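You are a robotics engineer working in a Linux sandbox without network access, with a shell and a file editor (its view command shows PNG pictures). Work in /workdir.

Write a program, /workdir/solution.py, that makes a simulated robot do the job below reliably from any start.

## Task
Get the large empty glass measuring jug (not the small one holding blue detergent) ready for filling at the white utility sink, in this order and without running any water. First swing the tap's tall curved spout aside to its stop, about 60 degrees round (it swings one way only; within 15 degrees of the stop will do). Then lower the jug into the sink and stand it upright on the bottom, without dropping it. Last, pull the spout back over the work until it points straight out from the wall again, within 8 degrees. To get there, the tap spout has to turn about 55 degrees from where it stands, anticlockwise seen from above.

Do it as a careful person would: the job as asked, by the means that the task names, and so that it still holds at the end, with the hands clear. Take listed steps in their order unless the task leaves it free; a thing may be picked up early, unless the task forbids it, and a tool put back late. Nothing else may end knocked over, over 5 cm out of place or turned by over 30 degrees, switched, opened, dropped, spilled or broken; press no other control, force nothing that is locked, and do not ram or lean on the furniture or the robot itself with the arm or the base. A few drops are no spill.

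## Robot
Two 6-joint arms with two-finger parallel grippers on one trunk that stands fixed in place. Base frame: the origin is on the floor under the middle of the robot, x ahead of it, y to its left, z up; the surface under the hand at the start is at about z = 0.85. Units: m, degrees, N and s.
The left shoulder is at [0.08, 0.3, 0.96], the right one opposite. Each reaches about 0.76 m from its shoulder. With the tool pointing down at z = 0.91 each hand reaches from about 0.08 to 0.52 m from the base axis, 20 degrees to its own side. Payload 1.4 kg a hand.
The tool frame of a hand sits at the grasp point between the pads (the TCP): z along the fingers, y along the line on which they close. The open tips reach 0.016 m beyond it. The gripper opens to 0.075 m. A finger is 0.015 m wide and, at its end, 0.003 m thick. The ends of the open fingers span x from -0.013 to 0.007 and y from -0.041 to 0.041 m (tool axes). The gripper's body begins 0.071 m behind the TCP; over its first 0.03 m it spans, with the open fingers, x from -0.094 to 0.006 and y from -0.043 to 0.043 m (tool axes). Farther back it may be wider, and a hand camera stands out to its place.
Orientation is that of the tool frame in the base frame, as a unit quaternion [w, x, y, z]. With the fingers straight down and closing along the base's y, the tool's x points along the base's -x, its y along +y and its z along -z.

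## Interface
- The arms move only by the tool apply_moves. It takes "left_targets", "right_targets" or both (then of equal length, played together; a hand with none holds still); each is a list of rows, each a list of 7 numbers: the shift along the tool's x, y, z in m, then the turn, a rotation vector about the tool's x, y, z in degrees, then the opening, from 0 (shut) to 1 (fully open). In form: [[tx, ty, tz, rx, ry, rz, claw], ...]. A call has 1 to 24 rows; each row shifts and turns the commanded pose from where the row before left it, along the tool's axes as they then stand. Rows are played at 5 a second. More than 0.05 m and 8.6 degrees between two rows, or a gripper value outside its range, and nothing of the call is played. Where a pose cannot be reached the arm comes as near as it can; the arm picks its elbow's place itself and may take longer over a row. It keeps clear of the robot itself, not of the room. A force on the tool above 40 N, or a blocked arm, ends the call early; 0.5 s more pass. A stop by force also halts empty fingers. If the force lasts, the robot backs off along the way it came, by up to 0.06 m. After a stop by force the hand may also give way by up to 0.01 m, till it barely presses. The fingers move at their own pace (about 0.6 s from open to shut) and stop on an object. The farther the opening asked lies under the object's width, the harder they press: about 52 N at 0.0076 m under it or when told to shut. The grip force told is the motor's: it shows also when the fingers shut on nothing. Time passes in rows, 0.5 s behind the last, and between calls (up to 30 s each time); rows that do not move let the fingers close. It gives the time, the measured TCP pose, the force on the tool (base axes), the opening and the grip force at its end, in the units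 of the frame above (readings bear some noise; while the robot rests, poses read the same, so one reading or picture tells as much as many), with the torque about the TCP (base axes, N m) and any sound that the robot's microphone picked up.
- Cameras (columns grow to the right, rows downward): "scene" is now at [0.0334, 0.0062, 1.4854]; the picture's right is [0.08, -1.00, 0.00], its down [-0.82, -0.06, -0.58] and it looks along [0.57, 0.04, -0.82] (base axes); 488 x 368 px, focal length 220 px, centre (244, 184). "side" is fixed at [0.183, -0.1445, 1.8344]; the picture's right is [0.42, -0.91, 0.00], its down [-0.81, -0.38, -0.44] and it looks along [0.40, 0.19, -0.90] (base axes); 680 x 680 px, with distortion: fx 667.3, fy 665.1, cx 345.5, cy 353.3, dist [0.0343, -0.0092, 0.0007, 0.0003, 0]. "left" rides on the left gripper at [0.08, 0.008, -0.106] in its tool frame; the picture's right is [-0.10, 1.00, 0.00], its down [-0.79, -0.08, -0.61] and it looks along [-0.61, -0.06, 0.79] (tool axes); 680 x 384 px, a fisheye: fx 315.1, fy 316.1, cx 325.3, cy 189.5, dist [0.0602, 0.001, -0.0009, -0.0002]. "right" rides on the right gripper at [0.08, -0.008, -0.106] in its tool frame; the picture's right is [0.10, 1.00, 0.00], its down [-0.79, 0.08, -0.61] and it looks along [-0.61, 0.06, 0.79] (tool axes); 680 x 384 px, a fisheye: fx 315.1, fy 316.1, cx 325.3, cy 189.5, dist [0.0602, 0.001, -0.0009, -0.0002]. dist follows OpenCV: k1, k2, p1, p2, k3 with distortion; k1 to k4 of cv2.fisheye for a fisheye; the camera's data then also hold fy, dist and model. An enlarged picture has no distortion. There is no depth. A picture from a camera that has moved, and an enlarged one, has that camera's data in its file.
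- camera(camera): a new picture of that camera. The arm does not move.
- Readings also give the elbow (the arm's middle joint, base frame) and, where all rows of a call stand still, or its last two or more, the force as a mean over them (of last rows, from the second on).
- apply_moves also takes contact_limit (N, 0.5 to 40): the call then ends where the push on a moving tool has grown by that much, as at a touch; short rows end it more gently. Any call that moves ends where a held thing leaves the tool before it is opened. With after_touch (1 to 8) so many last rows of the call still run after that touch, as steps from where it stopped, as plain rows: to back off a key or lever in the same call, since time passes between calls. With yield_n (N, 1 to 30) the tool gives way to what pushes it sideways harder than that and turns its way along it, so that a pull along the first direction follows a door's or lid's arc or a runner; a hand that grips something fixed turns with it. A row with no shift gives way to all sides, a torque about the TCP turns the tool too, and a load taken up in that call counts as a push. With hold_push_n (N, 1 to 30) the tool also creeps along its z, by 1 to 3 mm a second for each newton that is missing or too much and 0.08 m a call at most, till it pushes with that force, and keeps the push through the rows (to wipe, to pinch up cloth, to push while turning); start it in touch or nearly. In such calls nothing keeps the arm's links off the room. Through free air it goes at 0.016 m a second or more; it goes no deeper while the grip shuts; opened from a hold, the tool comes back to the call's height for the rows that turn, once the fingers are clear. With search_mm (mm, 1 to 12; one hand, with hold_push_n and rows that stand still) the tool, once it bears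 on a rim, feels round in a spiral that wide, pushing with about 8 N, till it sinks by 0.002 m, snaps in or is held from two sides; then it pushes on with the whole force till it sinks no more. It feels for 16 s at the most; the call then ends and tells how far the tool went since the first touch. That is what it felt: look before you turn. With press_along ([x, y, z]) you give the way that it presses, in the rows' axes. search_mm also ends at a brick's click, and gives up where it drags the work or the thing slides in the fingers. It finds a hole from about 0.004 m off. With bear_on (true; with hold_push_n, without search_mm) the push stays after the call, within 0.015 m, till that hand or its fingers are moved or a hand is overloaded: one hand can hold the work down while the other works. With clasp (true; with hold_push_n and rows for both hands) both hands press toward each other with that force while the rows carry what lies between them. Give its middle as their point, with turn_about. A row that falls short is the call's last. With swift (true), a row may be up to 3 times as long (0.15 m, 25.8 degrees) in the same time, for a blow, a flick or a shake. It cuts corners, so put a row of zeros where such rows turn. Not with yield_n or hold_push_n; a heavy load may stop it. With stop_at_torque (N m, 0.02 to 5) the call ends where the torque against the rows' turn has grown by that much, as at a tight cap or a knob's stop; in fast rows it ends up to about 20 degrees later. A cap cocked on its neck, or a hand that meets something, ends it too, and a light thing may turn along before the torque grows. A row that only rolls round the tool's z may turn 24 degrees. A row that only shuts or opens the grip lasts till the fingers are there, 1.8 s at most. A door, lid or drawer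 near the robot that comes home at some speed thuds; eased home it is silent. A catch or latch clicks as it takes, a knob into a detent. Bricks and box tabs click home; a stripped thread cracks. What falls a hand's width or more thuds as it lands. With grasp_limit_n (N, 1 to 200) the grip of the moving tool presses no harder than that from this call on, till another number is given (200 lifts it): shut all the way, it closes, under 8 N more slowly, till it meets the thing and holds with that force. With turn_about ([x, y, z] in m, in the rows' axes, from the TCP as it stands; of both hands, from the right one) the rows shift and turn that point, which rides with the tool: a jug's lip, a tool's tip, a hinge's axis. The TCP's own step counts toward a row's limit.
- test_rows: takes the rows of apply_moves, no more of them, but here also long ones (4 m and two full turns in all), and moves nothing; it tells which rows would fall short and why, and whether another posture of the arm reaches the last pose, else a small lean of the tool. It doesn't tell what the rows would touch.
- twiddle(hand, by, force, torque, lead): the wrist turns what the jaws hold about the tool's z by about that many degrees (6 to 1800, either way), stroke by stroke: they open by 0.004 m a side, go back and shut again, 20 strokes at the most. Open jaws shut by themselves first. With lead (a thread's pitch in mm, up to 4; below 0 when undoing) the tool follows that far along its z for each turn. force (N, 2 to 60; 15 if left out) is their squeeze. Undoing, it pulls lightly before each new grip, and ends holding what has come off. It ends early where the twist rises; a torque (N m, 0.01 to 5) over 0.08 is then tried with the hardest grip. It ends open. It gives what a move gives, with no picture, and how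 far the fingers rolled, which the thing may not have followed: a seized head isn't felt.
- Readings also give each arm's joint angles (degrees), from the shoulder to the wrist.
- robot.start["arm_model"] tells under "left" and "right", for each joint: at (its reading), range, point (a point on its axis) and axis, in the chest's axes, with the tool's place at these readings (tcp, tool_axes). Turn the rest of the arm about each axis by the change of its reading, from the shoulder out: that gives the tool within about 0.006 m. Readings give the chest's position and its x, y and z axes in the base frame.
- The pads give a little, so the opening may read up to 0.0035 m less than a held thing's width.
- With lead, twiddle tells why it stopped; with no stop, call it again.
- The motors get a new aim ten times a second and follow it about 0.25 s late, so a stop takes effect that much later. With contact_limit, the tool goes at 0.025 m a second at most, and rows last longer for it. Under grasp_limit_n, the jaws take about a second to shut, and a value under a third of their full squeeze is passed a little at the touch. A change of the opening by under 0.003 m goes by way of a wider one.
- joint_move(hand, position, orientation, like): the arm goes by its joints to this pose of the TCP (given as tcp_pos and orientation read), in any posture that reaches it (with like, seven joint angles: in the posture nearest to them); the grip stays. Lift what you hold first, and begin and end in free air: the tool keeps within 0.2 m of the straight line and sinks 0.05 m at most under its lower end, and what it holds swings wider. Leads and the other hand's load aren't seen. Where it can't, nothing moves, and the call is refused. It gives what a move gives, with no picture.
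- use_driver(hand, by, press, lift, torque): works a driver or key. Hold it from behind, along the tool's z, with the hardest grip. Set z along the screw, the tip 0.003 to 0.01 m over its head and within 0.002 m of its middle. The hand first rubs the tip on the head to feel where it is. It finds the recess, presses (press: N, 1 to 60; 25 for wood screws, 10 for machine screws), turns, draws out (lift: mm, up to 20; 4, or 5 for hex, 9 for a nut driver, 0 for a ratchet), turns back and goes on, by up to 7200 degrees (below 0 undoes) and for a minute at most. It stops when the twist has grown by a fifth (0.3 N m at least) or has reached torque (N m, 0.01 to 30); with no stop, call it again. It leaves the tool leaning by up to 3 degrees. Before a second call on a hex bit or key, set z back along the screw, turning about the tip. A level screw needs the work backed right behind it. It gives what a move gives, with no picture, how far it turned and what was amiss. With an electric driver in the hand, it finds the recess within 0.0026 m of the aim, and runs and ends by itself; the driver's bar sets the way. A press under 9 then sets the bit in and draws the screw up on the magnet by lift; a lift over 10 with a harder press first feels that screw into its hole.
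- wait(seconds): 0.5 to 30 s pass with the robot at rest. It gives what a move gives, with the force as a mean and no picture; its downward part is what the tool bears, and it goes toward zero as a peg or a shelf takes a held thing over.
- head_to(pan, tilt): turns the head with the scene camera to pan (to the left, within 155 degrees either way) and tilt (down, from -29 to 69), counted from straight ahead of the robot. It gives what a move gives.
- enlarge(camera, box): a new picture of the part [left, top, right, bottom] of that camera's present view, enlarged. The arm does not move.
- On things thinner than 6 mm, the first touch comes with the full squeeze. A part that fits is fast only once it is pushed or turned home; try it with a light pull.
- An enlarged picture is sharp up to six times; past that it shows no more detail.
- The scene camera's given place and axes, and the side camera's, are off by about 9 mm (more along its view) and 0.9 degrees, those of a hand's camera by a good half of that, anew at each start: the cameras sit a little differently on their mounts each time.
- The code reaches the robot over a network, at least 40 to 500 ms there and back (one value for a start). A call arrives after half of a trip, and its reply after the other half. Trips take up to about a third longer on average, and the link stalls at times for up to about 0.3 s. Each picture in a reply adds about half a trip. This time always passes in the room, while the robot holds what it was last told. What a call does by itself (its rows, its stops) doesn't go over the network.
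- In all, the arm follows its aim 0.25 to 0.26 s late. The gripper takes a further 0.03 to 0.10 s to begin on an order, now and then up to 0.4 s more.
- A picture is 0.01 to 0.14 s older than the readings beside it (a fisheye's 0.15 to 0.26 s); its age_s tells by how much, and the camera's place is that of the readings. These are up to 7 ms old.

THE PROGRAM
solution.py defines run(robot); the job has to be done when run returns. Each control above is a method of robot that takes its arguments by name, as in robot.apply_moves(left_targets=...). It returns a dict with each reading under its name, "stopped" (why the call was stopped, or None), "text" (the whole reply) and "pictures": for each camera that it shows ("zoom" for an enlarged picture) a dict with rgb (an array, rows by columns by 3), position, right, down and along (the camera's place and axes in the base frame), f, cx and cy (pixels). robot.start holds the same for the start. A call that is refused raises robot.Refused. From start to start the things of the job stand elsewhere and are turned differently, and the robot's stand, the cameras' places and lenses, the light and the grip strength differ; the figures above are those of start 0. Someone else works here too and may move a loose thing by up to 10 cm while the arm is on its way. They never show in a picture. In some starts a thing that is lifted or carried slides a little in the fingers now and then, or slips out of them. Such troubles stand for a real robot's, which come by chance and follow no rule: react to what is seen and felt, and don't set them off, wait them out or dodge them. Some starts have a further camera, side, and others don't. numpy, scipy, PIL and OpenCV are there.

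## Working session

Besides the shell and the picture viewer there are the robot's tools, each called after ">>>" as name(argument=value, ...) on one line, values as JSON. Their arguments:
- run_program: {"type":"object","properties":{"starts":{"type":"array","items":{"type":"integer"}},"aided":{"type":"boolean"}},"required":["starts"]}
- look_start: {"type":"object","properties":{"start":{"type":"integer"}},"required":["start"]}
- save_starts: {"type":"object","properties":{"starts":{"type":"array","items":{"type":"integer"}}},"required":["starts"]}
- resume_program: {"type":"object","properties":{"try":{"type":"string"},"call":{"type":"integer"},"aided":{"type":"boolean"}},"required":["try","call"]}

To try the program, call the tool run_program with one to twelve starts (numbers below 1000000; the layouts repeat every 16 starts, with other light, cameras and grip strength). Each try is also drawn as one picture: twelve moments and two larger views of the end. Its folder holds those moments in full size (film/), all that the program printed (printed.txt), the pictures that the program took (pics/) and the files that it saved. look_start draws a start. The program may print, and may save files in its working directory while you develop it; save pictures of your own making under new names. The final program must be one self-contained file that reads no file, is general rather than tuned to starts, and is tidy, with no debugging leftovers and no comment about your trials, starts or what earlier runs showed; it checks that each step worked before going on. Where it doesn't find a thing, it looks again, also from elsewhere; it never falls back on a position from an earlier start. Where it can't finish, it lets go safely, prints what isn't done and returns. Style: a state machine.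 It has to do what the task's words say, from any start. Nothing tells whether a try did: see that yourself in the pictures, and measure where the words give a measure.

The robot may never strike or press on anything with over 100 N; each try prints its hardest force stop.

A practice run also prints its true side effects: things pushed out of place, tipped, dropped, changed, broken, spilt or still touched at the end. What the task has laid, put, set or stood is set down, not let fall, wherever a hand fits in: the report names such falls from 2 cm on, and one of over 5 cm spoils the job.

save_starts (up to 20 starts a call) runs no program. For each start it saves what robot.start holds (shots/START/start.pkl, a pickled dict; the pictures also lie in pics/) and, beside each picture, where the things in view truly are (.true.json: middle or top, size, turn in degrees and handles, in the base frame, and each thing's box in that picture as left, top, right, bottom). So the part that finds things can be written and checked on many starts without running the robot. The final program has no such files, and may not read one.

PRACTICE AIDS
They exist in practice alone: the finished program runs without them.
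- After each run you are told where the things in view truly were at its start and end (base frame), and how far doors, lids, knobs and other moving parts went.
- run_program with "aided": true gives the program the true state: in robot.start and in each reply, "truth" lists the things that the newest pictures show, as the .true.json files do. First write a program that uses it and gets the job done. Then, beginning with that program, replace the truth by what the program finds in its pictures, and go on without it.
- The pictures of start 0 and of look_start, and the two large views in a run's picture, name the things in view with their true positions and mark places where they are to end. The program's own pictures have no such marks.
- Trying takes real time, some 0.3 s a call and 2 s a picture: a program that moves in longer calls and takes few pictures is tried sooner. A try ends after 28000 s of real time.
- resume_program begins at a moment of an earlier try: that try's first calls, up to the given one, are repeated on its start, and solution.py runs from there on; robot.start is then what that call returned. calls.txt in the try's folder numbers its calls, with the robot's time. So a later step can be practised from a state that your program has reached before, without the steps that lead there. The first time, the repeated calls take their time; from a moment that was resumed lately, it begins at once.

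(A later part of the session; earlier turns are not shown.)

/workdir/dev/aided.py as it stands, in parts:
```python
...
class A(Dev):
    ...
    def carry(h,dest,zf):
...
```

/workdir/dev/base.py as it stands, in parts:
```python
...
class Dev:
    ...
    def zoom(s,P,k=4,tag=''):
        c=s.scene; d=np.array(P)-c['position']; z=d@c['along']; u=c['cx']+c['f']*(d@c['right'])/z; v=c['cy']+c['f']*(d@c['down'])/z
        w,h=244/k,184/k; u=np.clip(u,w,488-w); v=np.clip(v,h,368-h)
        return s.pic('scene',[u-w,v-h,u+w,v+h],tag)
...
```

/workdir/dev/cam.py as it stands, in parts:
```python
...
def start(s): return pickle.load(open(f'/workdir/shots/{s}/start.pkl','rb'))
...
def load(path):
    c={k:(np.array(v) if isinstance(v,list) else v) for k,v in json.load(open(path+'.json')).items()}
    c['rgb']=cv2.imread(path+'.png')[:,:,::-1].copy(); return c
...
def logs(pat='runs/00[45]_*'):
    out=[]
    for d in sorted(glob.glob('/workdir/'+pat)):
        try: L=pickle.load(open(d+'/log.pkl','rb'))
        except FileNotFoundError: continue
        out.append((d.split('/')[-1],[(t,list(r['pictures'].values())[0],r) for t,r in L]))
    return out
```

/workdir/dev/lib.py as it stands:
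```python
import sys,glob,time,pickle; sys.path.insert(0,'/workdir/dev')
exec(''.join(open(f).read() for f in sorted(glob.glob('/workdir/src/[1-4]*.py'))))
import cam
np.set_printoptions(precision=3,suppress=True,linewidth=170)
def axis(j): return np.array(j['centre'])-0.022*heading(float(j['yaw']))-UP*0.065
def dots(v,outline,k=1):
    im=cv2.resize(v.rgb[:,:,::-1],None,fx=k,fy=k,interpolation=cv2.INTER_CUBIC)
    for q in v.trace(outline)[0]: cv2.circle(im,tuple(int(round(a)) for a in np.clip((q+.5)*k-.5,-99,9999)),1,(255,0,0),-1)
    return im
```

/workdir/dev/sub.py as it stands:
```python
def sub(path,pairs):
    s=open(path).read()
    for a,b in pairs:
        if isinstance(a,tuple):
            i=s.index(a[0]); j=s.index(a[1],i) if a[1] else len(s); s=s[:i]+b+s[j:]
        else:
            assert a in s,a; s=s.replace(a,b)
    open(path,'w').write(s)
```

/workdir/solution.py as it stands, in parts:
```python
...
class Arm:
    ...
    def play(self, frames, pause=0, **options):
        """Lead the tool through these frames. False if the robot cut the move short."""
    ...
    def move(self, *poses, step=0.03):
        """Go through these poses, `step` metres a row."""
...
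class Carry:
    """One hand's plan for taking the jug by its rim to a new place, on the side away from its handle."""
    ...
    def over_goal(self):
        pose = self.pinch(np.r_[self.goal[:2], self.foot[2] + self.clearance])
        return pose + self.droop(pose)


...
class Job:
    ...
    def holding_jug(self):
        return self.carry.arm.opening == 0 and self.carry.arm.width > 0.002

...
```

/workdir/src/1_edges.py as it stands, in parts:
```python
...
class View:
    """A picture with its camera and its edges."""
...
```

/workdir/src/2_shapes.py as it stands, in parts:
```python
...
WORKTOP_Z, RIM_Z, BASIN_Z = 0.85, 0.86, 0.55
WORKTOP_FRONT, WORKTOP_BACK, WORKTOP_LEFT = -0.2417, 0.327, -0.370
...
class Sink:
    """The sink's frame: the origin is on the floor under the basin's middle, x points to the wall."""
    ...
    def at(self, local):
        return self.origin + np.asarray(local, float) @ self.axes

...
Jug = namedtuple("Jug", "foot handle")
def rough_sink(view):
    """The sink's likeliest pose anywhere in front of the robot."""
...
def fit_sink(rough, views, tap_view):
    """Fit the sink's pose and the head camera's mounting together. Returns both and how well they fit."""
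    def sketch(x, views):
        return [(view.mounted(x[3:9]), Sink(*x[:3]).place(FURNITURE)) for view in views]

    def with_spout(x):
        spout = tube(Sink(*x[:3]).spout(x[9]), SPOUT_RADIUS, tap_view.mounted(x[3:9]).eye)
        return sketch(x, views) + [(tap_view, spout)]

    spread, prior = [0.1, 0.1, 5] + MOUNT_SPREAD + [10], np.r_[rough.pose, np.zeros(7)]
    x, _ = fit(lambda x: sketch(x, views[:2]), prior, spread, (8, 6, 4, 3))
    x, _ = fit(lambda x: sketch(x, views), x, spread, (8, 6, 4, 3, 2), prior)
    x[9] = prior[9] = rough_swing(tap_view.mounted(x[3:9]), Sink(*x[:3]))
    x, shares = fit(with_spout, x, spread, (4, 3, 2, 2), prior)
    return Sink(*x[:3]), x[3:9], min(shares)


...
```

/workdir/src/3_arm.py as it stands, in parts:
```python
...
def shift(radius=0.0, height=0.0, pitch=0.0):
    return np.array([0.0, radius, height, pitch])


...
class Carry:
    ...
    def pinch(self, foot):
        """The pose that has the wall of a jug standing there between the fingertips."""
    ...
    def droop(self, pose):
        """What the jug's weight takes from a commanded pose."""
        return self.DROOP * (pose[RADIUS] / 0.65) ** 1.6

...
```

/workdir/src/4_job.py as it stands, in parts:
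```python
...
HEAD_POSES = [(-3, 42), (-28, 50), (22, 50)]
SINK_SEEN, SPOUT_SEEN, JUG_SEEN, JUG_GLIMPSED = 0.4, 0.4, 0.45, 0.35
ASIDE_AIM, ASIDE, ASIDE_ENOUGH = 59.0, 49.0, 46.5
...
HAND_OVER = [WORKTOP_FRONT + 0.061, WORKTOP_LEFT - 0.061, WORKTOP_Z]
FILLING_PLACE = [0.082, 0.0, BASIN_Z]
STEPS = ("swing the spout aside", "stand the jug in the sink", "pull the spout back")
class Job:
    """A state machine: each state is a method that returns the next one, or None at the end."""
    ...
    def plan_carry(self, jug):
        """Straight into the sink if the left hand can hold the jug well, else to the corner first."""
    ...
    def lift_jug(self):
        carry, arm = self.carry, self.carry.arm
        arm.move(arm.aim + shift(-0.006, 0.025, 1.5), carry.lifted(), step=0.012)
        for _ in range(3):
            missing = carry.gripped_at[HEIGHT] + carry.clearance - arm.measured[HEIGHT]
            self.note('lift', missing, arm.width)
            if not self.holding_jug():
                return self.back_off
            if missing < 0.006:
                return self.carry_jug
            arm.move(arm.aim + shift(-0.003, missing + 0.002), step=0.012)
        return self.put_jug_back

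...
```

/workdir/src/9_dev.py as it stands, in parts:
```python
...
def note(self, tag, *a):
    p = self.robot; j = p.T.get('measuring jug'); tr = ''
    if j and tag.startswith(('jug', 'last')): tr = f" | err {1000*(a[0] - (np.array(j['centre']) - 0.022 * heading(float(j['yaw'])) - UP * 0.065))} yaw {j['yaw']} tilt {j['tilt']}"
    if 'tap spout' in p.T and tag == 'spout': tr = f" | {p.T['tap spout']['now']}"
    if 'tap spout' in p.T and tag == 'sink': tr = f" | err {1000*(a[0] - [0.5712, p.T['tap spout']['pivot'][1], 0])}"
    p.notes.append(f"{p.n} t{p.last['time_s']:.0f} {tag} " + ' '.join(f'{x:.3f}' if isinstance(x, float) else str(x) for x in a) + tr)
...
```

View /workdir/runs/012_start45/film.png

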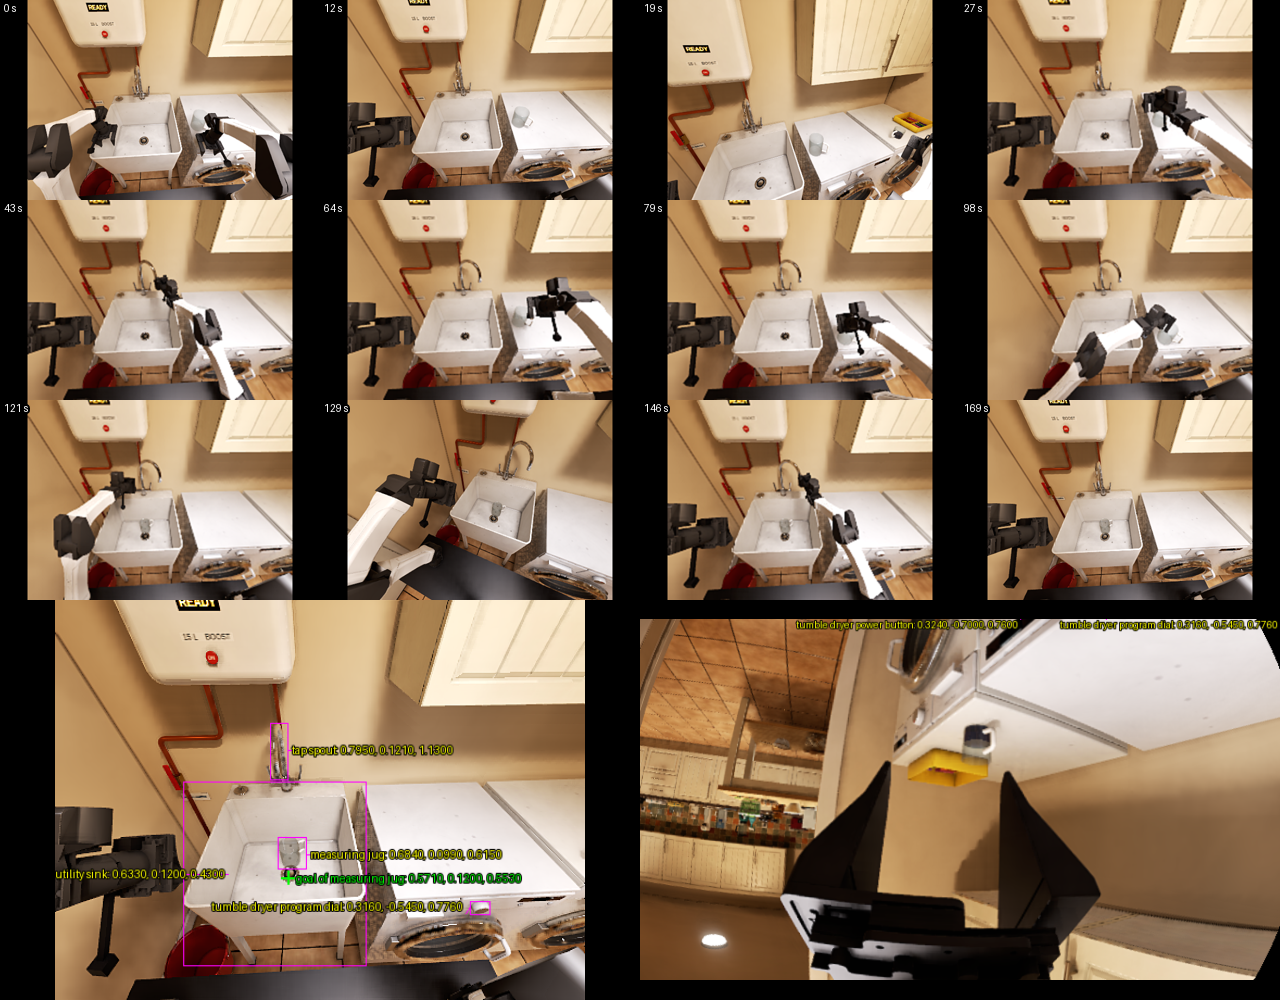

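```bash
cd /workdir && cat > /tmp/v7.py <<'EOF'
exec(open('dev/lib.py').read())
_fit=fit
for name, log in cam.logs('runs/01[12]*'):
    L=[(t,p) for t,p,r in log if 'find_sink' in t]
    plain=[View(p) for t,p in L if t.startswith('turn')]; z=[View(p) for t,p in L if t.startswith('close_up')]
    rough=rough_sink(plain[0])
    rec=[]
    def fit(*a):
        r=_fit(*a); rec.append(r[1]); return r
    s,m,sh=fit_sink(rough,[z[0],z[1],z[3],z[4]],z[2]); good=np.array(rec[-1])
    bad=[]
    for d in ([0.06,0,0],[0,0.06,0],[0,-0.12,4]):
        s2,m2,sh2=fit_sink(Sink(*(rough.pose+d)),[z[0],z[1],z[3],z[4]],z[2]); bad.append(f'{sh2:.2f}/{np.mean(rec[-1]):.2f}({1000*np.linalg.norm((s2.pose-s.pose)[:2]):.0f})')
    print(name,good.round(2),bad)
EOF
python3 /tmp/v7.py
```

```text
011_start16 [0.76 0.78 0.77 0.8  0.51] ['0.35/0.41(71)', '0.38/0.40(33)', '0.16/0.35(98)']
011_start21 [0.85 0.77 0.83 0.88 0.57] ['0.35/0.37(58)', '0.35/0.40(43)', '0.01/0.26(135)']
011_start25 [0.89 0.77 0.85 0.9  0.63] ['0.63/0.81(0)', '0.39/0.41(53)', '0.01/0.25(122)']
011_start26 [0.87 0.8  0.84 0.9  0.57] ['0.37/0.41(36)', '0.38/0.41(55)', '0.02/0.27(141)']
011_start27 [0.87 0.77 0.86 0.9  0.61] ['0.39/0.40(50)', '0.30/0.38(50)', '0.06/0.34(97)']
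011_start28 [0.88 0.77 0.83 0.9  0.6 ] ['0.53/0.74(12)', '0.36/0.40(48)', '0.02/0.27(140)']
011_start30 [0.85 0.75 0.82 0.84 0.52] ['0.33/0.37(55)', '0.37/0.40(45)', '0.15/0.35(96)']
011_start31 [0.86 0.77 0.82 0.91 0.61] ['0.61/0.80(0)', '0.33/0.37(52)', '0.06/0.34(95)']
012_start34 [0.84 0.76 0.82 0.85 0.56] ['0.55/0.76(0)', '0.25/0.33(53)', '0.17/0.37(96)']
012_start35 [0.81 0.76 0.8  0.83 0.58] ['0.34/0.39(57)', '0.27/0.34(43)', '0.16/0.36(98)']
012_start36 [0.89 0.77 0.86 0.91 0.59] ['0.32/0.38(60)', '0.37/0.40(54)', '0.03/0.26(138)']
012_start38 [0.83 0.81 0.8  0.83 0.55] ['0.37/0.42(30)', '0.36/0.39(63)', '0.06/0.35(94)']
012_start39 [0.86 0.76 0.82 0.86 0.57] ['0.36/0.42(69)', '0.37/0.39(47)', '0.00/0.25(151)']
012_start45 [0.87 0.76 0.85 0.89 0.48] ['0.38/0.40(65)', '0.36/0.38(49)', '0.01/0.26(141)']
012_start49 [0.85 0.77 0.83 0.87 0.55] ['0.39/0.45(33)', '0.31/0.38(59)', '0.14/0.34(97)']
012_start50 [0.82 0.76 0.79 0.83 0.53] ['0.56/0.61(9)', '0.28/0.37(45)', '0.15/0.37(97)']
012_start51 [0.81 0.77 0.79 0.82 0.53] ['0.21/0.58(23)', '0.24/0.34(41)', '0.01/0.26(133)']
012_start52 [0.88 0.77 0.84 0.89 0.61] ['0.61/0.80(0)', '0.35/0.38(62)', '0.07/0.34(94)']
012_start54 [0.88 0.77 0.85 0.89 0.63] ['0.63/0.80(0)', '0.40/0.42(54)', '0.07/0.34(95)']
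012_start55 [0.88 0.78 0.84 0.89 0.58] ['0.58/0.79(0)', '0.33/0.39(61)', '0.13/0.35(94)']
```

```bash
cd /workdir && cat > /tmp/e5.py <<'EOF'
exec(open('dev/sub.py').read())
sub('src/2_shapes.py', [("x[3:9], min(shares)", "x[3:9], np.mean(shares)")])
sub('src/4_job.py', [("JUG_GLIMPSED = 0.4, 0.4, 0.45, 0.35", "JUG_GLIMPSED = 0.55, 0.35, 0.45, 0.35"), ("FILLING_PLACE = [0.082,", "FILLING_PLACE = [0.075,")])
EOF
python3 /tmp/e5.py; cat > /tmp/p.py <<'EOF'
exec(open('dev/lib.py').read())
class R: start=pickle.load(open('shots/21/start.pkl','rb'))
for ys in (0.07,0.12,0.17,0.27,0.32):
    j=Job(R); j.sink=Sink(0.5712,ys,0); j.note=lambda *a:None; j.give_up=lambda r:None
    print('ys',ys)
    for dy in (0.42,0.47,0.55,0.66,0.78):
        row=[]
        for x in (0.375,0.42,0.5,0.6,0.68,0.72,0.76,0.8):
            o=[]
            for h in (90,270):
                s=j.plan_carry(Jug(np.array([x,ys-dy,0.85]),h)); o.append((j.carry.arm.hand[0]+str(j.carry.pitch)) if s else '---')
            row.append('/'.join(o))
        print(f'  y{ys-dy:6.2f}',' '.join(row))
EOF
python3 /tmp/p.py
```

```text
ys 0.07
  y -0.35 l78/l78 r35/r35 r35/r35 r35/r35 r47/r47 r57/r57 r70/r70 ---/---
  y -0.40 r35/r35 r35/r35 r35/r35 r35/r35 r49/r49 r59/r59 r73/r73 ---/---
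  y -0.48 r35/r35 r35/r35 r35/r35 r35/r35 r53/r53 r64/r64 r78/r78 ---/---
  y -0.59 r35/r35 r35/r35 r35/r35 r45/r45 r64/r64 r78/r78 ---/--- ---/---
  y -0.71 r35/r35 r35/r35 r43/r43 r62/r62 ---/--- ---/--- ---/--- ---/---
ys 0.12
  y -0.30 l62/l62 l69/l69 r35/r35 r35/r35 r47/r47 r57/r57 r70/r70 ---/---
  y -0.35 r35/r35 r35/r35 r35/r35 r35/r35 r47/r47 r57/r57 r70/r70 ---/---
  y -0.43 r35/r35 r35/r35 r35/r35 r35/r35 r50/r50 r60/r60 r74/r74 ---/---
  y -0.54 r35/r35 r35/r35 r35/r35 r40/r40 r58/r58 r71/r71 ---/--- ---/---
  y -0.66 r35/r35 r35/r35 r35/r35 r54/r54 r76/r76 ---/--- ---/--- ---/---
ys 0.17
  y -0.25 l50/l50 l56/l56 r35/r35 r35/r35 r47/r47 r57/r57 r70/r70 ---/---
  y -0.30 r35/r35 r35/r35 r35/r35 r35/r35 r47/r47 r57/r57 r70/r70 ---/---
  y -0.38 r35/r35 r35/r35 r35/r35 r35/r35 r48/r48 r58/r58 r72/r72 ---/---
  y -0.49 r35/r35 r35/r35 r35/r35 r36/r36 r54/r54 r65/r65 r79/r79 ---/---
  y -0.61 r35/r35 r35/r35 r35/r35 r48/r48 r67/r67 ---/--- ---/--- ---/---
ys 0.27
  y -0.15 l45/l45 l45/l45 l49/l49 r35/r35 r51/r51 r62/r62 r76/r76 ---/---
  y -0.20 l45/l45 l46/l46 r35/r35 r35/r35 r49/r49 r59/r59 r73/r73 ---/---
  y -0.28 l57/l57 r35/r35 r35/r35 r35/r35 r47/r47 r57/r57 r70/r70 ---/---
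  y -0.39 r35/r35 r35/r35 r35/r35 r35/r35 r48/r48 r59/r59 r72/r72 ---/---
  y -0.51 r35/r35 r35/r35 r35/r35 r37/r37 r55/r55 r66/r66 ---/--- ---/---
ys 0.32
  y -0.10 l45/l45 l45/l45 l45/l45 r37/r37 r55/r55 r65/r65 ---/--- ---/---
  y -0.15 l45/l45 l45/l45 l49/l49 r35/r35 r51/r51 r62/r62 r76/r76 ---/---
  y -0.23 l46/l46 l52/l52 r35/r35 r35/r35 r48/r48 r58/r58 r71/r71 ---/---
  y -0.34 r35/r35 r35/r35 r35/r35 r35/r35 r47/r47 r57/r57 r70/r70 ---/---
  y -0.46 r35/r35 r35/r35 r35/r35 r35/r35 r52/r52 r62/r62 r76/r76 ---/---
```

```bash
cd /workdir && cat > src/8_fault.py <<'EOF'


_plan, _carry = Job.plan_carry, Job.carry_jug
FAULTS = Counter()
def plan_carry(self, jug):
    FAULTS['plan'] += 1
    if FAULTS['plan'] == 1 or (FAULTS['plan'] == 2 and not FAULTS['far']):
        self.carry = Carry(self.arms['right'], jug, np.array([0.715 + 0.035 * (self.sink.pose[1] > 0.2), self.sink.pose[1] - 0.55, 0.85]), 0.02)
        self.note('plan', 'right', self.carry.pitch, 'FAR')
        self.far = True
        return self.reach_for_jug
    self.far = False
    return _plan(self, jug)
def carry_jug(self):
    arm = self.carry.arm
    if self.far:
        FAULTS['far'] += 1
        return _carry(self)
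    FAULTS[arm.hand] += 1
    if FAULTS[arm.hand] == 1:
        if arm.hand == 'right': arm.move((arm.aim + self.carry.over_goal()) / 2)
        arm.opening = 0.25; arm.play([], pause=3); arm.opening = 0; arm.play([], pause=3)
        self.note('DROPPED', arm.width)
        if not self.holding_jug(): return self.back_off
    return _carry(self)
Job.plan_carry, Job.carry_jug = plan_carry, carry_jug
EOF
cat src/[1-4]*.py src/8_fault.py src/9_dev.py > solution.py && python3 -c "import solution"
```

```text
(no output)
```

>>> run_program(starts=[65,67,68,77], aided=true)

```text
start 65: the program ran to its end; ended at 240 s after 146 calls; force stops 0; side effects: none; picture: runs/013_start65/film.png
truly, at the start (base frame, m): tap spout middle [0.795, 0.22, 1.13], turned to 0.0 degrees (shut 0.0, open 60.0); measuring jug middle [0.576, -0.315, 0.915], turned -23.0 degrees; utility sink middle [0.633, 0.22, 0.43], turned -90.0 degrees; tumble dryer water tank middle [0.398, -0.262, 0.768], slid to 0.0 (shut 0.0, open 0.2); tumble dryer program dial middle [0.316, -0.445, 0.776], turned to -0.0 degrees (shut 0.0, open 315.0); tumble dryer power button middle [0.324, -0.6, 0.76], slid to -0.0 (shut 0.0, open 0.002)
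truly, at the end (base frame, m): tap spout middle [0.795, 0.219, 1.13], turned to 0.9 degrees (shut 0.0, open 60.0); measuring jug middle [0.635, 0.23, 0.615], turned 91.0 degrees; utility sink middle [0.633, 0.22, 0.43], turned -90.0 degrees; tumble dryer power button middle [0.324, -0.6, 0.76], slid to -0.0 (shut 0.0, open 0.002); tumble dryer program dial middle [0.316, -0.445, 0.776], turned to -0.0 degrees (shut 0.0, open 315.0); tumble dryer start button middle [0.324, -0.705, 0.76], slid to -0.0 (shut 0.0, open 0.002)
truly, parts that move: tap spout turns from 0 (shut) to 60 (open) degrees: 0 at the start, -1.6 to 53.3 on the way, 0.9 at the end; tumble dryer water tank slides from 0 (shut) to 200 (open) mm: 0 at the start, 0 to 0 on the way, 0 at the end; tumble dryer program dial turns from 0 (shut) to 315 (open) degrees: -0 at the start, -0 to -0 on the way, -0 at the end; tumble dryer power button slides from 0 (shut) to 2 (open) mm: -0 at the start, -0 to -0 on the way, -0 at the end; tumble dryer start button slides from 0 (shut) to 2 (open) mm: -0 at the start, -0 to -0 on the way, -0 at the end; hot tap turns from 0 (shut) to 85 (open) degrees: 0 at the start, 0 to 0 on the way, 0 at the end; cold tap turns from 0 (shut) to 85 (open) degrees: -0 at the start, -0 to -0 on the way, -0 at the end; boost button slides from 0 (shut) to 3 (open) mm: -0 at the start, -0 to -0 on the way, -0 at the end
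The spout stands 53 degrees aside.
The hand has no hold of the jug; looking for it again.
The hand has no hold of the jug; looking for it again.
The jug stands upright in the sink.
The spout is back, 1 degrees from straight out. The job is done.

start 67: the program ran to its end; ended at 237 s after 145 calls; force stops 0; side effects: none; picture: runs/013_start67/film.png
truly, at the start (base frame, m): tap spout middle [0.795, 0.27, 1.13], turned to 0.0 degrees (shut 0.0, open 60.0); measuring jug middle [0.674, -0.21, 0.915], turned -13.0 degrees; utility sink middle [0.633, 0.27, 0.43], turned -90.0 degrees; tumble dryer water tank middle [0.398, -0.212, 0.768], slid to 0.0 (shut 0.0, open 0.2); tumble dryer program dial middle [0.316, -0.395, 0.776], turned to -0.0 degrees (shut 0.0, open 315.0); tumble dryer power button middle [0.324, -0.55, 0.76], slid to -0.0 (shut 0.0, open 0.002); tumble dryer start button middle [0.324, -0.655, 0.76], slid to -0.0 (shut 0.0, open 0.002)
truly, at the end (base frame, m): tap spout middle [0.795, 0.268, 1.13], turned to 1.7 degrees (shut 0.0, open 60.0); measuring jug middle [0.656, 0.271, 0.615], turned 75.0 degrees; utility sink middle [0.633, 0.27, 0.43], turned -90.0 degrees; tumble dryer power button middle [0.324, -0.55, 0.76], slid to -0.0 (shut 0.0, open 0.002); tumble dryer start button middle [0.324, -0.655, 0.76], slid to -0.0 (shut 0.0, open 0.002); tumble dryer program dial middle [0.316, -0.395, 0.776], turned to -0.0 degrees (shut 0.0, open 315.0)
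truly, parts that move: tap spout turns from 0 (shut) to 60 (open) degrees: 0 at the start, -0.6 to 55 on the way, 1.7 at the end; tumble dryer water tank slides from 0 (shut) to 200 (open) mm: 0 at the start, 0 to 0 on the way, 0 at the end; tumble dryer program dial turns from 0 (shut) to 315 (open) degrees: -0 at the start, -0 to -0 on the way, -0 at the end; tumble dryer power button slides from 0 (shut) to 2 (open) mm: -0 at the start, -0 to -0 on the way, -0 at the end; tumble dryer start button slides from 0 (shut) to 2 (open) mm: -0 at the start, -0 to -0 on the way, -0 at the end; hot tap turns from 0 (shut) to 85 (open) degrees: 0 at the start, 0 to 0 on the way, 0 at the end; cold tap turns from 0 (shut) to 85 (open) degrees: -0 at the start, -0 to -0 on the way, -0 at the end; boost button slides from 0 (shut) to 3 (open) mm: -0 at the start, -0 to -0 on the way, -0 at the end
The spout stands 54 degrees aside.
The hand has no hold of the jug; looking for it again.
The hand has no hold of the jug; looking for it again.
The jug stands upright in the sink.
The spout is back, 2 degrees from straight out. The job is done.

start 68: the program ran to its end; ended at 233 s after 151 calls; force stops 0; side effects: measuring jug was dropped, not set down; picture: runs/013_start68/film.png
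truly, at the start (base frame, m): tap spout middle [0.795, 0.17, 1.13], turned to 0.0 degrees (shut 0.0, open 60.0); measuring jug middle [0.669, -0.387, 0.915], turned 6.0 degrees; utility sink middle [0.633, 0.17, 0.43], turned -90.0 degrees; tumble dryer water tank middle [0.398, -0.312, 0.768], slid to 0.0 (shut 0.0, open 0.2); tumble dryer program dial middle [0.316, -0.495, 0.776], turned to -0.0 degrees (shut 0.0, open 315.0); tumble dryer power button middle [0.324, -0.65, 0.76], slid to -0.0 (shut 0.0, open 0.002)
truly, at the end (base frame, m): tap spout middle [0.827, 0.107, 1.13], turned to 53.9 degrees (shut 0.0, open 60.0); measuring jug middle [0.107, -0.682, 0.037], turned -158.0 degrees; utility sink middle [0.633, 0.17, 0.43], turned -90.0 degrees; tumble dryer program dial middle [0.316, -0.495, 0.776], turned to -0.0 degrees (shut 0.0, open 315.0); tumble dryer power button middle [0.324, -0.65, 0.76], slid to -0.0 (shut 0.0, open 0.002); tumble dryer start button middle [0.324, -0.755, 0.76], slid to -0.0 (shut 0.0, open 0.002)
truly, parts that move: tap spout turns from 0 (shut) to 60 (open) degrees: 0 at the start, -0.7 to 54.1 on the way, 53.9 at the end; tumble dryer water tank slides from 0 (shut) to 200 (open) mm: 0 at the start, 0 to 0 on the way, -0 at the end; tumble dryer program dial turns from 0 (shut) to 315 (open) degrees: -0 at the start, -0 to -0 on the way, -0 at the end; tumble dryer power button slides from 0 (shut) to 2 (open) mm: -0 at the start, -0 to -0 on the way, -0 at the end; tumble dryer start button slides from 0 (shut) to 2 (open) mm: -0 at the start, -0 to -0 on the way, -0 at the end; hot tap turns from 0 (shut) to 85 (open) degrees: 0 at the start, 0 to 0 on the way, 0 at the end; cold tap turns from 0 (shut) to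 85 (open) degrees: -0 at the start, -0 to -0 on the way, -0 at the end; boost button slides from 0 (shut) to 3 (open) mm: -0 at the start, -0 to -0 on the way, -0 at the end
The spout stands 54 degrees aside.
The hand has no hold of the jug; looking for it again.
The hand has no hold of the jug; looking for it again.
The hand has no hold of the jug; looking for it again.
Stopped: no upright jug is seen on the worktop or in the sink. Not done: stand the jug in the sink, pull the spout back.

start 77: the program ran to its end; ended at 251 s after 142 calls; force stops 0; side effects: measuring jug was dropped, not set down; picture: runs/013_start77/film.png
truly, at the start (base frame, m): tap spout middle [0.795, 0.12, 1.13], turned to 0.0 degrees (shut 0.0, open 60.0); measuring jug middle [0.506, -0.323, 0.915], turned -136.0 degrees; utility sink middle [0.633, 0.12, 0.43], turned -90.0 degrees; tumble dryer water tank middle [0.398, -0.362, 0.768], slid to 0.0 (shut 0.0, open 0.2); tumble dryer program dial middle [0.316, -0.545, 0.776], turned to -0.0 degrees (shut 0.0, open 315.0); tumble dryer power button middle [0.324, -0.7, 0.76], slid to -0.0 (shut 0.0, open 0.002)
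truly, at the end (base frame, m): tap spout middle [0.828, 0.056, 1.13], turned to 55.1 degrees (shut 0.0, open 60.0); measuring jug middle [0.248, -0.35, 0.065], turned -43.0 degrees; utility sink middle [0.633, 0.12, 0.43], turned -90.0 degrees; tumble dryer program dial middle [0.316, -0.545, 0.776], turned to -0.0 degrees (shut 0.0, open 315.0); tumble dryer power button middle [0.324, -0.7, 0.76], slid to -0.0 (shut 0.0, open 0.002)
truly, parts that move: tap spout turns from 0 (shut) to 60 (open) degrees: 0 at the start, -1.4 to 55.7 on the way, 55.1 at the end; tumble dryer water tank slides from 0 (shut) to 200 (open) mm: 0 at the start, 0 to 0 on the way, 0 at the end; tumble dryer program dial turns from 0 (shut) to 315 (open) degrees: -0 at the start, -0 to -0 on the way, -0 at the end; tumble dryer power button slides from 0 (shut) to 2 (open) mm: -0 at the start, -0 to -0 on the way, -0 at the end; boost button slides from 0 (shut) to 3 (open) mm: -0 at the start, -0 to -0 on the way, -0 at the end; cold tap turns from 0 (shut) to 85 (open) degrees: -0 at the start, -0 to -0 on the way, -0 at the end; hot tap turns from 0 (shut) to 85 (open) degrees: 0 at the start, 0 to 0 on the way, 0 at the end
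The spout stands 55 degrees aside.
The hand has no hold of the jug; looking for it again.
The hand has no hold of the jug; looking for it again.
Stopped: no upright jug is seen on the worktop or in the sink. Not done: stand the jug in the sink, pull the spout back.
```

```bash
cd /workdir && python3 dev/summ.py 'runs/013*'; for d in runs/013_start{68,77}; do echo == $d; grep -E " (jug close|plan|DROPPED|lift|carried|!!|shut)" $d/notes.txt | cut -c1-150; done; python3 - <<'EOF'
import cv2,glob,numpy as np
ims=[]
for d in ('68','77'):
    fs=sorted(glob.glob(f'/workdir/runs/013_start{d}/film/*.png')); print([f.split('/')[-1] for f in fs])
EOF
```

```text
013_start65 sink.78 s-0 g s53 J.89 R68 h.79 LL.39/.97 w5 l5 c5 v2 J.84 R73 h.77 LL.38/.71 w16 w14 l8 J.88 R35 h.85 LL.91/.85 w6 l6 c6 v2 J.88 L47 h.76 LL.20/.99 w7 l7 J.71 L46 h.63 LL.09/.89 w7 l7 c7 v2 J.76 s53 g s1
013_start67 sink.73 s-0 g !oor s54 J.88 R68 h.78 LL.29/.93 w8 l8 c8 v4 J.86 R67 h.70 LL.26/.84 w8 l8 J.87 R35 h.69 LL.50/.93 w5 l5 c5 v-1 J.85 L45 h.71 LL.10/.92 w7 l7 J.76 L45 h.57 LL.09/.90 w6 l6 c6 v-3 J.68 s54 g s2
013_start68 sink.78 s-0 g s54 J.83 R59 h.75 LL.81/.08 J.83 R59 h.73 LL.79/.81 w9 l8 c8 v7 J.83 R57 h.70 LL.82/.77 w10 l9 J.88 R35 h.72 LL.86/.80 w6 l6 c6 v0 J.88 L56 h.72 LL.21/.99 w7 l7 !oor
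013_start77 sink.79 s-0 g s55 J.89 R61 h.70 LL.47/.73 w5 l5 c5 v2 J.82 R59 h.64 LL.59/.67 w6 l6 J.84 R35 h.69 LL.70/.78 w6 l6 c6 v-1 J.85 L66 h.69 LL.75/.89 w9 l9 !oor
== runs/013_start68
40 t58 jug close [ 0.648 -0.39   0.848] 0.833 6.000 | err [ 0.406 -0.903 -1.622] yaw 6.0 tilt 0
40 t58 plan right 59 FAR
48 t74 jug close [ 0.704 -0.398  0.849] 0.837 3.000 | err [ 0.679 -0.982 -0.797] yaw 3.0 tilt 0
48 t74 plan right 59 FAR
55 t90 shut [0.174 0.002 0.004 0.155] 0.009
56 t92 lift -0.000 0.008
57 t93 carried [-0.174 -0.007  0.041  1.129] 0.008
67 t109 jug close [ 0.715 -0.394  0.849] 0.834 3.000 | err [ 0.628 -0.857 -1.321] yaw 2.0 tilt 0
67 t109 plan right 57 -1 79
74 t124 shut [0.186 0.005 0.005 1.056] 0.010
75 t126 lift -0.000 0.009
78 t132 DROPPED 0.000
82 t138 jug close [ 0.587 -0.281  0.849] 0.883 57.000 | err [-0.397  0.028 -1.035] yaw 58.0 tilt 0
82 t138 plan right 35 -1 79
89 t152 shut [0.059 0.003 0.    0.159] 0.006
90 t154 lift -0.009 0.006
91 t156 carried [-0.52  -0.004  0.025 -1.133] 0.006
100 t168 jug close [ 0.384 -0.269  0.85 ] 0.885 57.000 | err [-0.555 -0.181 -0.407] yaw 56.0 tilt 0
100 t168 plan left 56 -1 56
107 t184 shut [0.106 0.001 0.005 0.086] 0.007
108 t186 lift -0.003 0.007
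109 !! None ['heard: thud']
110 t189 DROPPED 0.000
== runs/013_start77
40 t71 jug close [ 0.523 -0.309  0.849] 0.891 225.000 | err [ 1.085 -1.262 -0.998] yaw -136.0 tilt 0
40 t71 plan right 61 FAR
47 t88 shut [ 0.013  0.001 -0.     0.247] 0.005
48 t90 lift -0.005 0.005
49 t93 carried [ 0.271 -0.007  0.042  0.329] 0.005
59 t111 jug close [ 0.714 -0.436  0.849] 0.822 216.000 | err [ 1.63  -3.019 -1.235] yaw -144.0 tilt 0
59 t111 plan right 59 1 79
66 t128 shut [ 0.027  0.001  0.001 -0.073] 0.006
67 t130 lift -0.005 0.006
70 t136 DROPPED 0.000
74 t142 jug close [ 0.529 -0.35   0.849] 0.845 213.000 | err [ 0.641 -1.158 -0.828] yaw -147.0 tilt 0
74 t142 plan right 35 1 79
81 t158 shut [ 0.022  0.002 -0.001  0.275] 0.006
82 t160 lift -0.008 0.006
83 t162 carried [ 0.303 -0.003  0.025 -0.383] 0.006
92 t176 jug close [ 0.386 -0.309  0.85 ] 0.857 222.000 | err [-0.087 -0.303  0.458] yaw -136.0 tilt 0
92 t176 plan left 66 1 66
99 t193 shut [0.037 0.003 0.002 0.19 ] 0.009
100 t196 lift -0.005 0.009
102 !! None ['heard: thud, thud']
102 t199 DROPPED 0.000
['00_0s.png', '01_19s.png', '02_31s.png', '03_48s.png', '04_81s.png', '05_103s.png', '06_132s.png', '07_165s.png', '08_199s.png', '09_207s.png', '10_218s.png', '11_233s.png']
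['00_0s.png', '01_21s.png', '02_35s.png', '03_52s.png', '04_78s.png', '05_102s.png', '06_132s.png', '07_170s.png', '08_209s.png', '09_219s.png', '10_233s.png', '11_251s.png']
```

```bash
cd /workdir && cat > /tmp/p2.py <<'EOF'
exec(open('dev/lib.py').read())
class R: start=pickle.load(open('shots/21/start.pkl','rb'))
for margin in (0.061,0.075):
 for ys in (0.12,0.17,0.22,0.27):
    j=Job(R); s=Sink(0.5712,ys,0); foot=s.at([WORKTOP_FRONT + margin, WORKTOP_LEFT - margin, WORKTOP_Z]); o=[]
    for cl,pull,lean in ((0.045,0.045,0),(0.045,0.02,0),(0.045,0,0),(0.035,0.0,0),(0.02,0,0),(0.02,0.01,0),(0.035,0.01,5),(0.045,0.01,5),(0.045,0.0,8)):
        def lifted(self):
            pose = self.pinch(self.foot) + shift(-pull, cl, lean)
            return pose + self.droop(pose)
        Carry.lifted=lifted
        c=Carry(j.arms['left'],Jug(foot,0),s.at(FILLING_PLACE),0.045); o.append(f'{cl}/{pull}/{lean}:{c.pitch}')
    print(margin,ys,' '.join(o))
EOF
python3 /tmp/p2.py
```

```text
0.061 0.12 0.045/0.045/0:67 0.045/0.02/0:67 0.045/0/0:74 0.035/0.0/0:72 0.02/0/0:70 0.02/0.01/0:67 0.035/0.01/5:67 0.045/0.01/5:67 0.045/0.0/8:67
0.061 0.17 0.045/0.045/0:55 0.045/0.02/0:55 0.045/0/0:60 0.035/0.0/0:59 0.02/0/0:57 0.02/0.01/0:55 0.035/0.01/5:55 0.045/0.01/5:55 0.045/0.0/8:55
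0.061 0.22 0.045/0.045/0:46 0.045/0.02/0:46 0.045/0/0:50 0.035/0.0/0:49 0.02/0/0:47 0.02/0.01/0:46 0.035/0.01/5:46 0.045/0.01/5:46 0.045/0.0/8:46
0.061 0.27 0.045/0.045/0:45 0.045/0.02/0:45 0.045/0/0:45 0.035/0.0/0:45 0.02/0/0:45 0.02/0.01/0:45 0.035/0.01/5:45 0.045/0.01/5:45 0.045/0.0/8:45
0.075 0.12 0.045/0.045/0:75 0.045/0.02/0:75 0.045/0/0:79 0.035/0.0/0:79 0.02/0/0:77 0.02/0.01/0:75 0.035/0.01/5:75 0.045/0.01/5:75 0.045/0.0/8:75
0.075 0.17 0.045/0.045/0:60 0.045/0.02/0:60 0.045/0/0:65 0.035/0.0/0:64 0.02/0/0:62 0.02/0.01/0:60 0.035/0.01/5:60 0.045/0.01/5:60 0.045/0.0/8:60
0.075 0.22 0.045/0.045/0:49 0.045/0.02/0:50 0.045/0/0:54 0.035/0.0/0:53 0.02/0/0:51 0.02/0.01/0:49 0.035/0.01/5:49 0.045/0.01/5:49 0.045/0.0/8:49
0.075 0.27 0.045/0.045/0:45 0.045/0.02/0:45 0.045/0/0:45 0.035/0.0/0:45 0.02/0/0:45 0.02/0.01/0:45 0.035/0.01/5:45 0.045/0.01/5:45 0.045/0.0/8:45
```

```bash
cd /workdir && cat > /tmp/e6.py <<'EOF'
exec(open('dev/sub.py').read())
sub('src/3_arm.py', [('''    def lifted(self):
        pose = self.pinch(self.foot) + shift(-self.clearance, self.clearance)
''', '''    def lifted(self):
        """Clear of the worktop and still above it, drawn in only as much as the arm's reach needs."""
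        pose = self.pinch(self.foot) + shift(-0.02, self.clearance)
''')])
sub('src/4_job.py', [("arm.aim + shift(-0.006, 0.025, 1.5)", "arm.aim + shift(-0.005, 0.025, 1.5)")])
s=open('src/8_fault.py').read().replace("if FAULTS['plan'] == 1 or (FAULTS['plan'] == 2 and not FAULTS['far']):","if False:")
open('src/8_fault.py','w').write(s)
EOF
python3 /tmp/e6.py; cat src/[1-4]*.py src/8_fault.py src/9_dev.py > solution.py && python3 -c "import solution"
```

```text
(no output)
```

>>> run_program(starts=[68,77,74], aided=true)

```text
start 68: the program ran to its end; ended at 159 s after 113 calls; force stops 0; side effects: measuring jug was dropped, not set down; picture: runs/014_start68/film.png
truly, at the start (base frame, m): tap spout middle [0.795, 0.17, 1.13], turned to 0.0 degrees (shut 0.0, open 60.0); measuring jug middle [0.669, -0.387, 0.915], turned 6.0 degrees; utility sink middle [0.633, 0.17, 0.43], turned -90.0 degrees; tumble dryer water tank middle [0.398, -0.312, 0.768], slid to 0.0 (shut 0.0, open 0.2); tumble dryer program dial middle [0.316, -0.495, 0.776], turned to -0.0 degrees (shut 0.0, open 315.0); tumble dryer power button middle [0.324, -0.65, 0.76], slid to -0.0 (shut 0.0, open 0.002)
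truly, at the end (base frame, m): tap spout middle [0.827, 0.107, 1.13], turned to 53.6 degrees (shut 0.0, open 60.0); measuring jug middle [0.484, -0.348, 0.887], turned 30.0 degrees; utility sink middle [0.633, 0.17, 0.43], turned -90.0 degrees; tumble dryer program dial middle [0.316, -0.495, 0.776], turned to -0.0 degrees (shut 0.0, open 315.0); tumble dryer power button middle [0.324, -0.65, 0.76], slid to -0.0 (shut 0.0, open 0.002); tumble dryer start button middle [0.324, -0.755, 0.76], slid to -0.0 (shut 0.0, open 0.002)
truly, parts that move: tap spout turns from 0 (shut) to 60 (open) degrees: 0 at the start, -0.7 to 53.7 on the way, 53.6 at the end; tumble dryer water tank slides from 0 (shut) to 200 (open) mm: 0 at the start, 0 to 0 on the way, 0 at the end; tumble dryer program dial turns from 0 (shut) to 315 (open) degrees: -0 at the start, -0 to -0 on the way, -0 at the end; tumble dryer power button slides from 0 (shut) to 2 (open) mm: -0 at the start, -0 to -0 on the way, -0 at the end; tumble dryer start button slides from 0 (shut) to 2 (open) mm: -0 at the start, -0 to -0 on the way, -0 at the end; hot tap turns from 0 (shut) to 85 (open) degrees: 0 at the start, 0 to 0 on the way, 0 at the end; cold tap turns from 0 (shut) to 85 (open) degrees: -0 at the start, -0 to -0 on the way, -0 at the end; boost button slides from 0 (shut) to 3 (open) mm: -0 at the start, -0 to -0 on the way, -0 at the end
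The spout stands 53 degrees aside.
The hand has no hold of the jug; looking for it again.
Stopped: no upright jug is seen on the worktop or in the sink. Not done: stand the jug in the sink, pull the spout back.

start 77: the program ran to its end; ended at 237 s after 118 calls; force stops 0; side effects: none; picture: runs/014_start77/film.png
truly, at the start (base frame, m): tap spout middle [0.795, 0.12, 1.13], turned to 0.0 degrees (shut 0.0, open 60.0); measuring jug middle [0.506, -0.323, 0.915], turned -136.0 degrees; utility sink middle [0.633, 0.12, 0.43], turned -90.0 degrees; tumble dryer water tank middle [0.398, -0.362, 0.768], slid to 0.0 (shut 0.0, open 0.2); tumble dryer program dial middle [0.316, -0.545, 0.776], turned to -0.0 degrees (shut 0.0, open 315.0); tumble dryer power button middle [0.324, -0.7, 0.76], slid to -0.0 (shut 0.0, open 0.002)
truly, at the end (base frame, m): tap spout middle [0.795, 0.12, 1.13], turned to -0.2 degrees (shut 0.0, open 60.0); measuring jug middle [0.659, 0.108, 0.615], turned -68.0 degrees; utility sink middle [0.633, 0.12, 0.43], turned -90.0 degrees; tumble dryer program dial middle [0.316, -0.545, 0.776], turned to -0.0 degrees (shut 0.0, open 315.0); tumble dryer power button middle [0.324, -0.7, 0.76], slid to -0.0 (shut 0.0, open 0.002)
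truly, parts that move: tap spout turns from 0 (shut) to 60 (open) degrees: 0 at the start, -1.2 to 54.2 on the way, -0.2 at the end; tumble dryer water tank slides from 0 (shut) to 200 (open) mm: 0 at the start, 0 to 0 on the way, 0 at the end; tumble dryer program dial turns from 0 (shut) to 315 (open) degrees: -0 at the start, -0 to -0 on the way, -0 at the end; tumble dryer power button slides from 0 (shut) to 2 (open) mm: -0 at the start, -0 to -0 on the way, -0 at the end; boost button slides from 0 (shut) to 3 (open) mm: -0 at the start, -0 to -0 on the way, -0 at the end; cold tap turns from 0 (shut) to 85 (open) degrees: -0 at the start, -0 to -0 on the way, -0 at the end; hot tap turns from 0 (shut) to 85 (open) degrees: 0 at the start, 0 to 0 on the way, 0 at the end
The spout stands 54 degrees aside.
The hand has no hold of the jug; looking for it again.
The jug stands upright in the sink.
The spout is back, 0 degrees from straight out. The job is done.

start 74: the program ran to its end; ended at 202 s after 121 calls; force stops 0; side effects: none; picture: runs/014_start74/film.png
truly, at the start (base frame, m): tap spout middle [0.795, 0.17, 1.13], turned to 0.0 degrees (shut 0.0, open 60.0); measuring jug middle [0.483, -0.343, 0.915], turned 159.0 degrees; utility sink middle [0.633, 0.17, 0.43], turned -90.0 degrees; tumble dryer water tank middle [0.398, -0.312, 0.768], slid to 0.0 (shut 0.0, open 0.2); tumble dryer program dial middle [0.316, -0.495, 0.776], turned to -0.0 degrees (shut 0.0, open 315.0); tumble dryer power button middle [0.324, -0.65, 0.76], slid to -0.0 (shut 0.0, open 0.002)
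truly, at the end (base frame, m): tap spout middle [0.795, 0.167, 1.13], turned to 2.1 degrees (shut 0.0, open 60.0); measuring jug middle [0.622, 0.167, 0.615], turned -168.0 degrees; utility sink middle [0.633, 0.17, 0.43], turned -90.0 degrees; tumble dryer program dial middle [0.316, -0.495, 0.776], turned to -0.0 degrees (shut 0.0, open 315.0); tumble dryer power button middle [0.324, -0.65, 0.76], slid to -0.0 (shut 0.0, open 0.002); tumble dryer start button middle [0.324, -0.755, 0.76], slid to -0.0 (shut 0.0, open 0.002)
truly, parts that move: tap spout turns from 0 (shut) to 60 (open) degrees: 0 at the start, -0.2 to 50.1 on the way, 2.1 at the end; tumble dryer water tank slides from 0 (shut) to 200 (open) mm: 0 at the start, 0 to 0 on the way, 0 at the end; tumble dryer program dial turns from 0 (shut) to 315 (open) degrees: -0 at the start, -0 to -0 on the way, -0 at the end; tumble dryer power button slides from 0 (shut) to 2 (open) mm: -0 at the start, -0 to -0 on the way, -0 at the end; tumble dryer start button slides from 0 (shut) to 2 (open) mm: -0 at the start, -0 to -0 on the way, -0 at the end; boost button slides from 0 (shut) to 3 (open) mm: -0 at the start, -0 to -0 on the way, -0 at the end; hot tap turns from 0 (shut) to 85 (open) degrees: 0 at the start, 0 to 0 on the way, 0 at the end; cold tap turns from 0 (shut) to 85 (open) degrees: -0 at the start, -0 to -0 on the way, -0 at the end
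The spout stands 50 degrees aside.
The hand has no hold of the jug; looking for it again.
The jug stands upright in the sink.
The spout is back, 2 degrees from straight out. The job is done.
```

```bash
cd /workdir && for d in runs/014_start*; do echo == $d; grep -E " (jug close|plan|DROPPED|lift|carried|!!|shut)" $d/notes.txt | cut -c1-130; done; grep "jug wide" runs/014_start68/notes.txt | cut -c1-70;  python3 - <<'EOF'
import cv2,glob,numpy as np
fs=sorted(glob.glob('/workdir/runs/014_start68/pics/*zoom.png')); print([f.split('/')[-1] for f in fs])
ims=[cv2.imread(f) for f in fs[9:13]]
cv2.imwrite('/tmp/m.png',np.vstack([np.hstack(ims[:2]),np.hstack(ims[2:])]))
EOF
```

```text
== runs/014_start68
40 t57 jug close [ 0.648 -0.39   0.848] 0.818 6.000 | err [ 0.557 -1.061 -1.755] yaw 6.0 tilt 0
40 t57 plan right 41 -1 79
47 t72 shut [0.261 0.006 0.004 1.137] 0.007
48 t74 lift -0.005 0.006
51 t79 DROPPED 0.004
52 t81 carried [-0.592  0.011  0.031  3.823] 0.004
62 t95 jug close [ 0.39  -0.266  0.85 ] 0.843 0.000 | err [-0.705  0.713  0.047] yaw 0.0 tilt 0
62 t95 plan left 56 -1 56
69 t109 shut [0.145 0.002 0.003 0.319] 0.010
70 t112 lift -0.002 0.007
72 t115 DROPPED 0.000
== runs/014_start74
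40 t60 jug close [ 0.502 -0.351  0.85 ] 0.867 159.000 | err [-1.467  0.244 -0.041] yaw 159.0 tilt 0
40 t60 plan right 35 -1 79
47 t74 shut [-0.06   0.001  0.001  0.261] 0.004
48 t75 lift -0.007 0.004
51 t80 DROPPED 0.004
52 t81 carried [-0.418  0.     0.028  0.747] 0.004
62 t95 jug close [ 0.395 -0.268  0.851] 0.836 153.000 | err [-1.718  1.378  1.121] yaw 153.0 tilt 0
62 t95 plan left 57 1 57
69 t110 shut [-0.084  0.002  0.002  1.121] 0.009
70 t112 lift -0.016 0.008
72 t115 DROPPED 0.000
76 t122 jug close [ 0.422 -0.226  0.85 ] 0.729 147.000 | err [-0.621  1.365  0.292] yaw 147.0 tilt 0
76 t122 plan left 52 1 52
83 t136 shut [-0.077  0.001  0.     0.324] 0.009
84 t139 lift -0.012 0.009
85 t144 carried [ 0.124 -0.004  0.352 -0.984] 0.009
104 t170 jug close [0.642 0.172 0.551] 0.697 192.000 | err [-1.1   0.92  1.39] yaw -168.0 tilt 0
== runs/014_start77
41 t73 jug close [ 0.523 -0.309  0.849] 0.883 225.000 | err [ 1.057 -1.359 -0.833] yaw -136.0 tilt 0
41 t73 plan right 35 1 79
48 t89 shut [0.118 0.001 0.    0.178] 0.004
49 t92 lift -0.007 0.004
52 t97 DROPPED 0.002
53 t98 carried [-0.081  0.004  0.027  0.923] 0.002
63 t114 jug close [ 0.404 -0.305  0.85 ] 0.862 231.000 | err [-0.484 -0.345  0.093] yaw -128.0 tilt 0
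63 t114 plan left 68 1 68
70 t131 shut [0.059 0.004 0.004 0.147] 0.010
71 t134 lift 0.007 0.009
72 t135 lift -0.004 0.009
74 t139 DROPPED 0.000
79 t147 jug close [ 0.407 -0.28   0.85 ] 0.737 246.000 | err [-0.018 -1.03   0.003] yaw -114.0 tilt 0
79 t147 plan left 61 1 61
86 t163 shut [0.036 0.002 0.003 0.154] 0.007
87 t166 lift 0.002 0.007
88 t171 carried [ 0.012 -0.004  0.348 -1.359] 0.007
98 t191 jug close [0.651 0.128 0.551] 0.726 291.000 | err [ 0.27  -0.194  0.925] yaw -68.0 tilt 0
39 t57 jug wide [ 0.648 -0.39   0.849] 0.876 | err [ 0.859 -0.832 -1.0
61 t95 jug wide [ 0.391 -0.266  0.849] 0.809 | err [-0.001  0.651 -0.6
76 t123 jug wide [ 0.451 -0.347  0.85 ] 0.263 | err [-13.611  11.686  
79 t125 jug wide [ 0.445 -0.351  0.85 ] 0.284 | err [-19.752   7.816  
82 t128 jug wide [ 0.463 -0.34   0.85 ] 0.268 | err [-2.248 18.846 27.
85 t131 jug wide [0.6  0.17 0.55] 0.291 | err [ 134.983  529.309 -272.
88 t133 jug wide [0.601 0.17  0.55 ] 0.327 | err [ 135.802  528.836 -2
91 t136 jug wide [0.6  0.17 0.55] 0.277 | err [ 134.9    529.231 -271.
94 t139 jug wide [ 0.451 -0.347  0.85 ] 0.309 | err [-14.298  12.012  
97 t141 jug wide [ 0.445 -0.351  0.85 ] 0.294 | err [-19.963   7.85   
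100 t144 jug wide [ 0.444 -0.346  0.85 ] 0.276 | err [-20.888  13.088 
103 t147 jug wide [0.6  0.17 0.55] 0.307 | err [ 135.117  529.393 -272
106 t150 jug wide [0.601 0.17  0.55 ] 0.289 | err [ 135.625  528.702 -
109 t152 jug wide [0.6  0.17 0.55] 0.300 | err [ 134.888  529.255 -271
['009_zoom.png', '010_zoom.png', '011_zoom.png', '015_zoom.png', '018_zoom.png', '021_zoom.png', '046_zoom.png', '047_zoom.png', '048_zoom.png', '053_zoom.png', '075_zoom.png', '076_zoom.png', '081_zoom.png', '094_zoom.png', '097_zoom.png', '100_zoom.png', '103_zoom.png', '106_zoom.png', '109_zoom.png', '112_zoom.png', '115_zoom.png', '118_zoom.png', '121_zoom.png', '124_zoom.png', '127_zoom.png']
```

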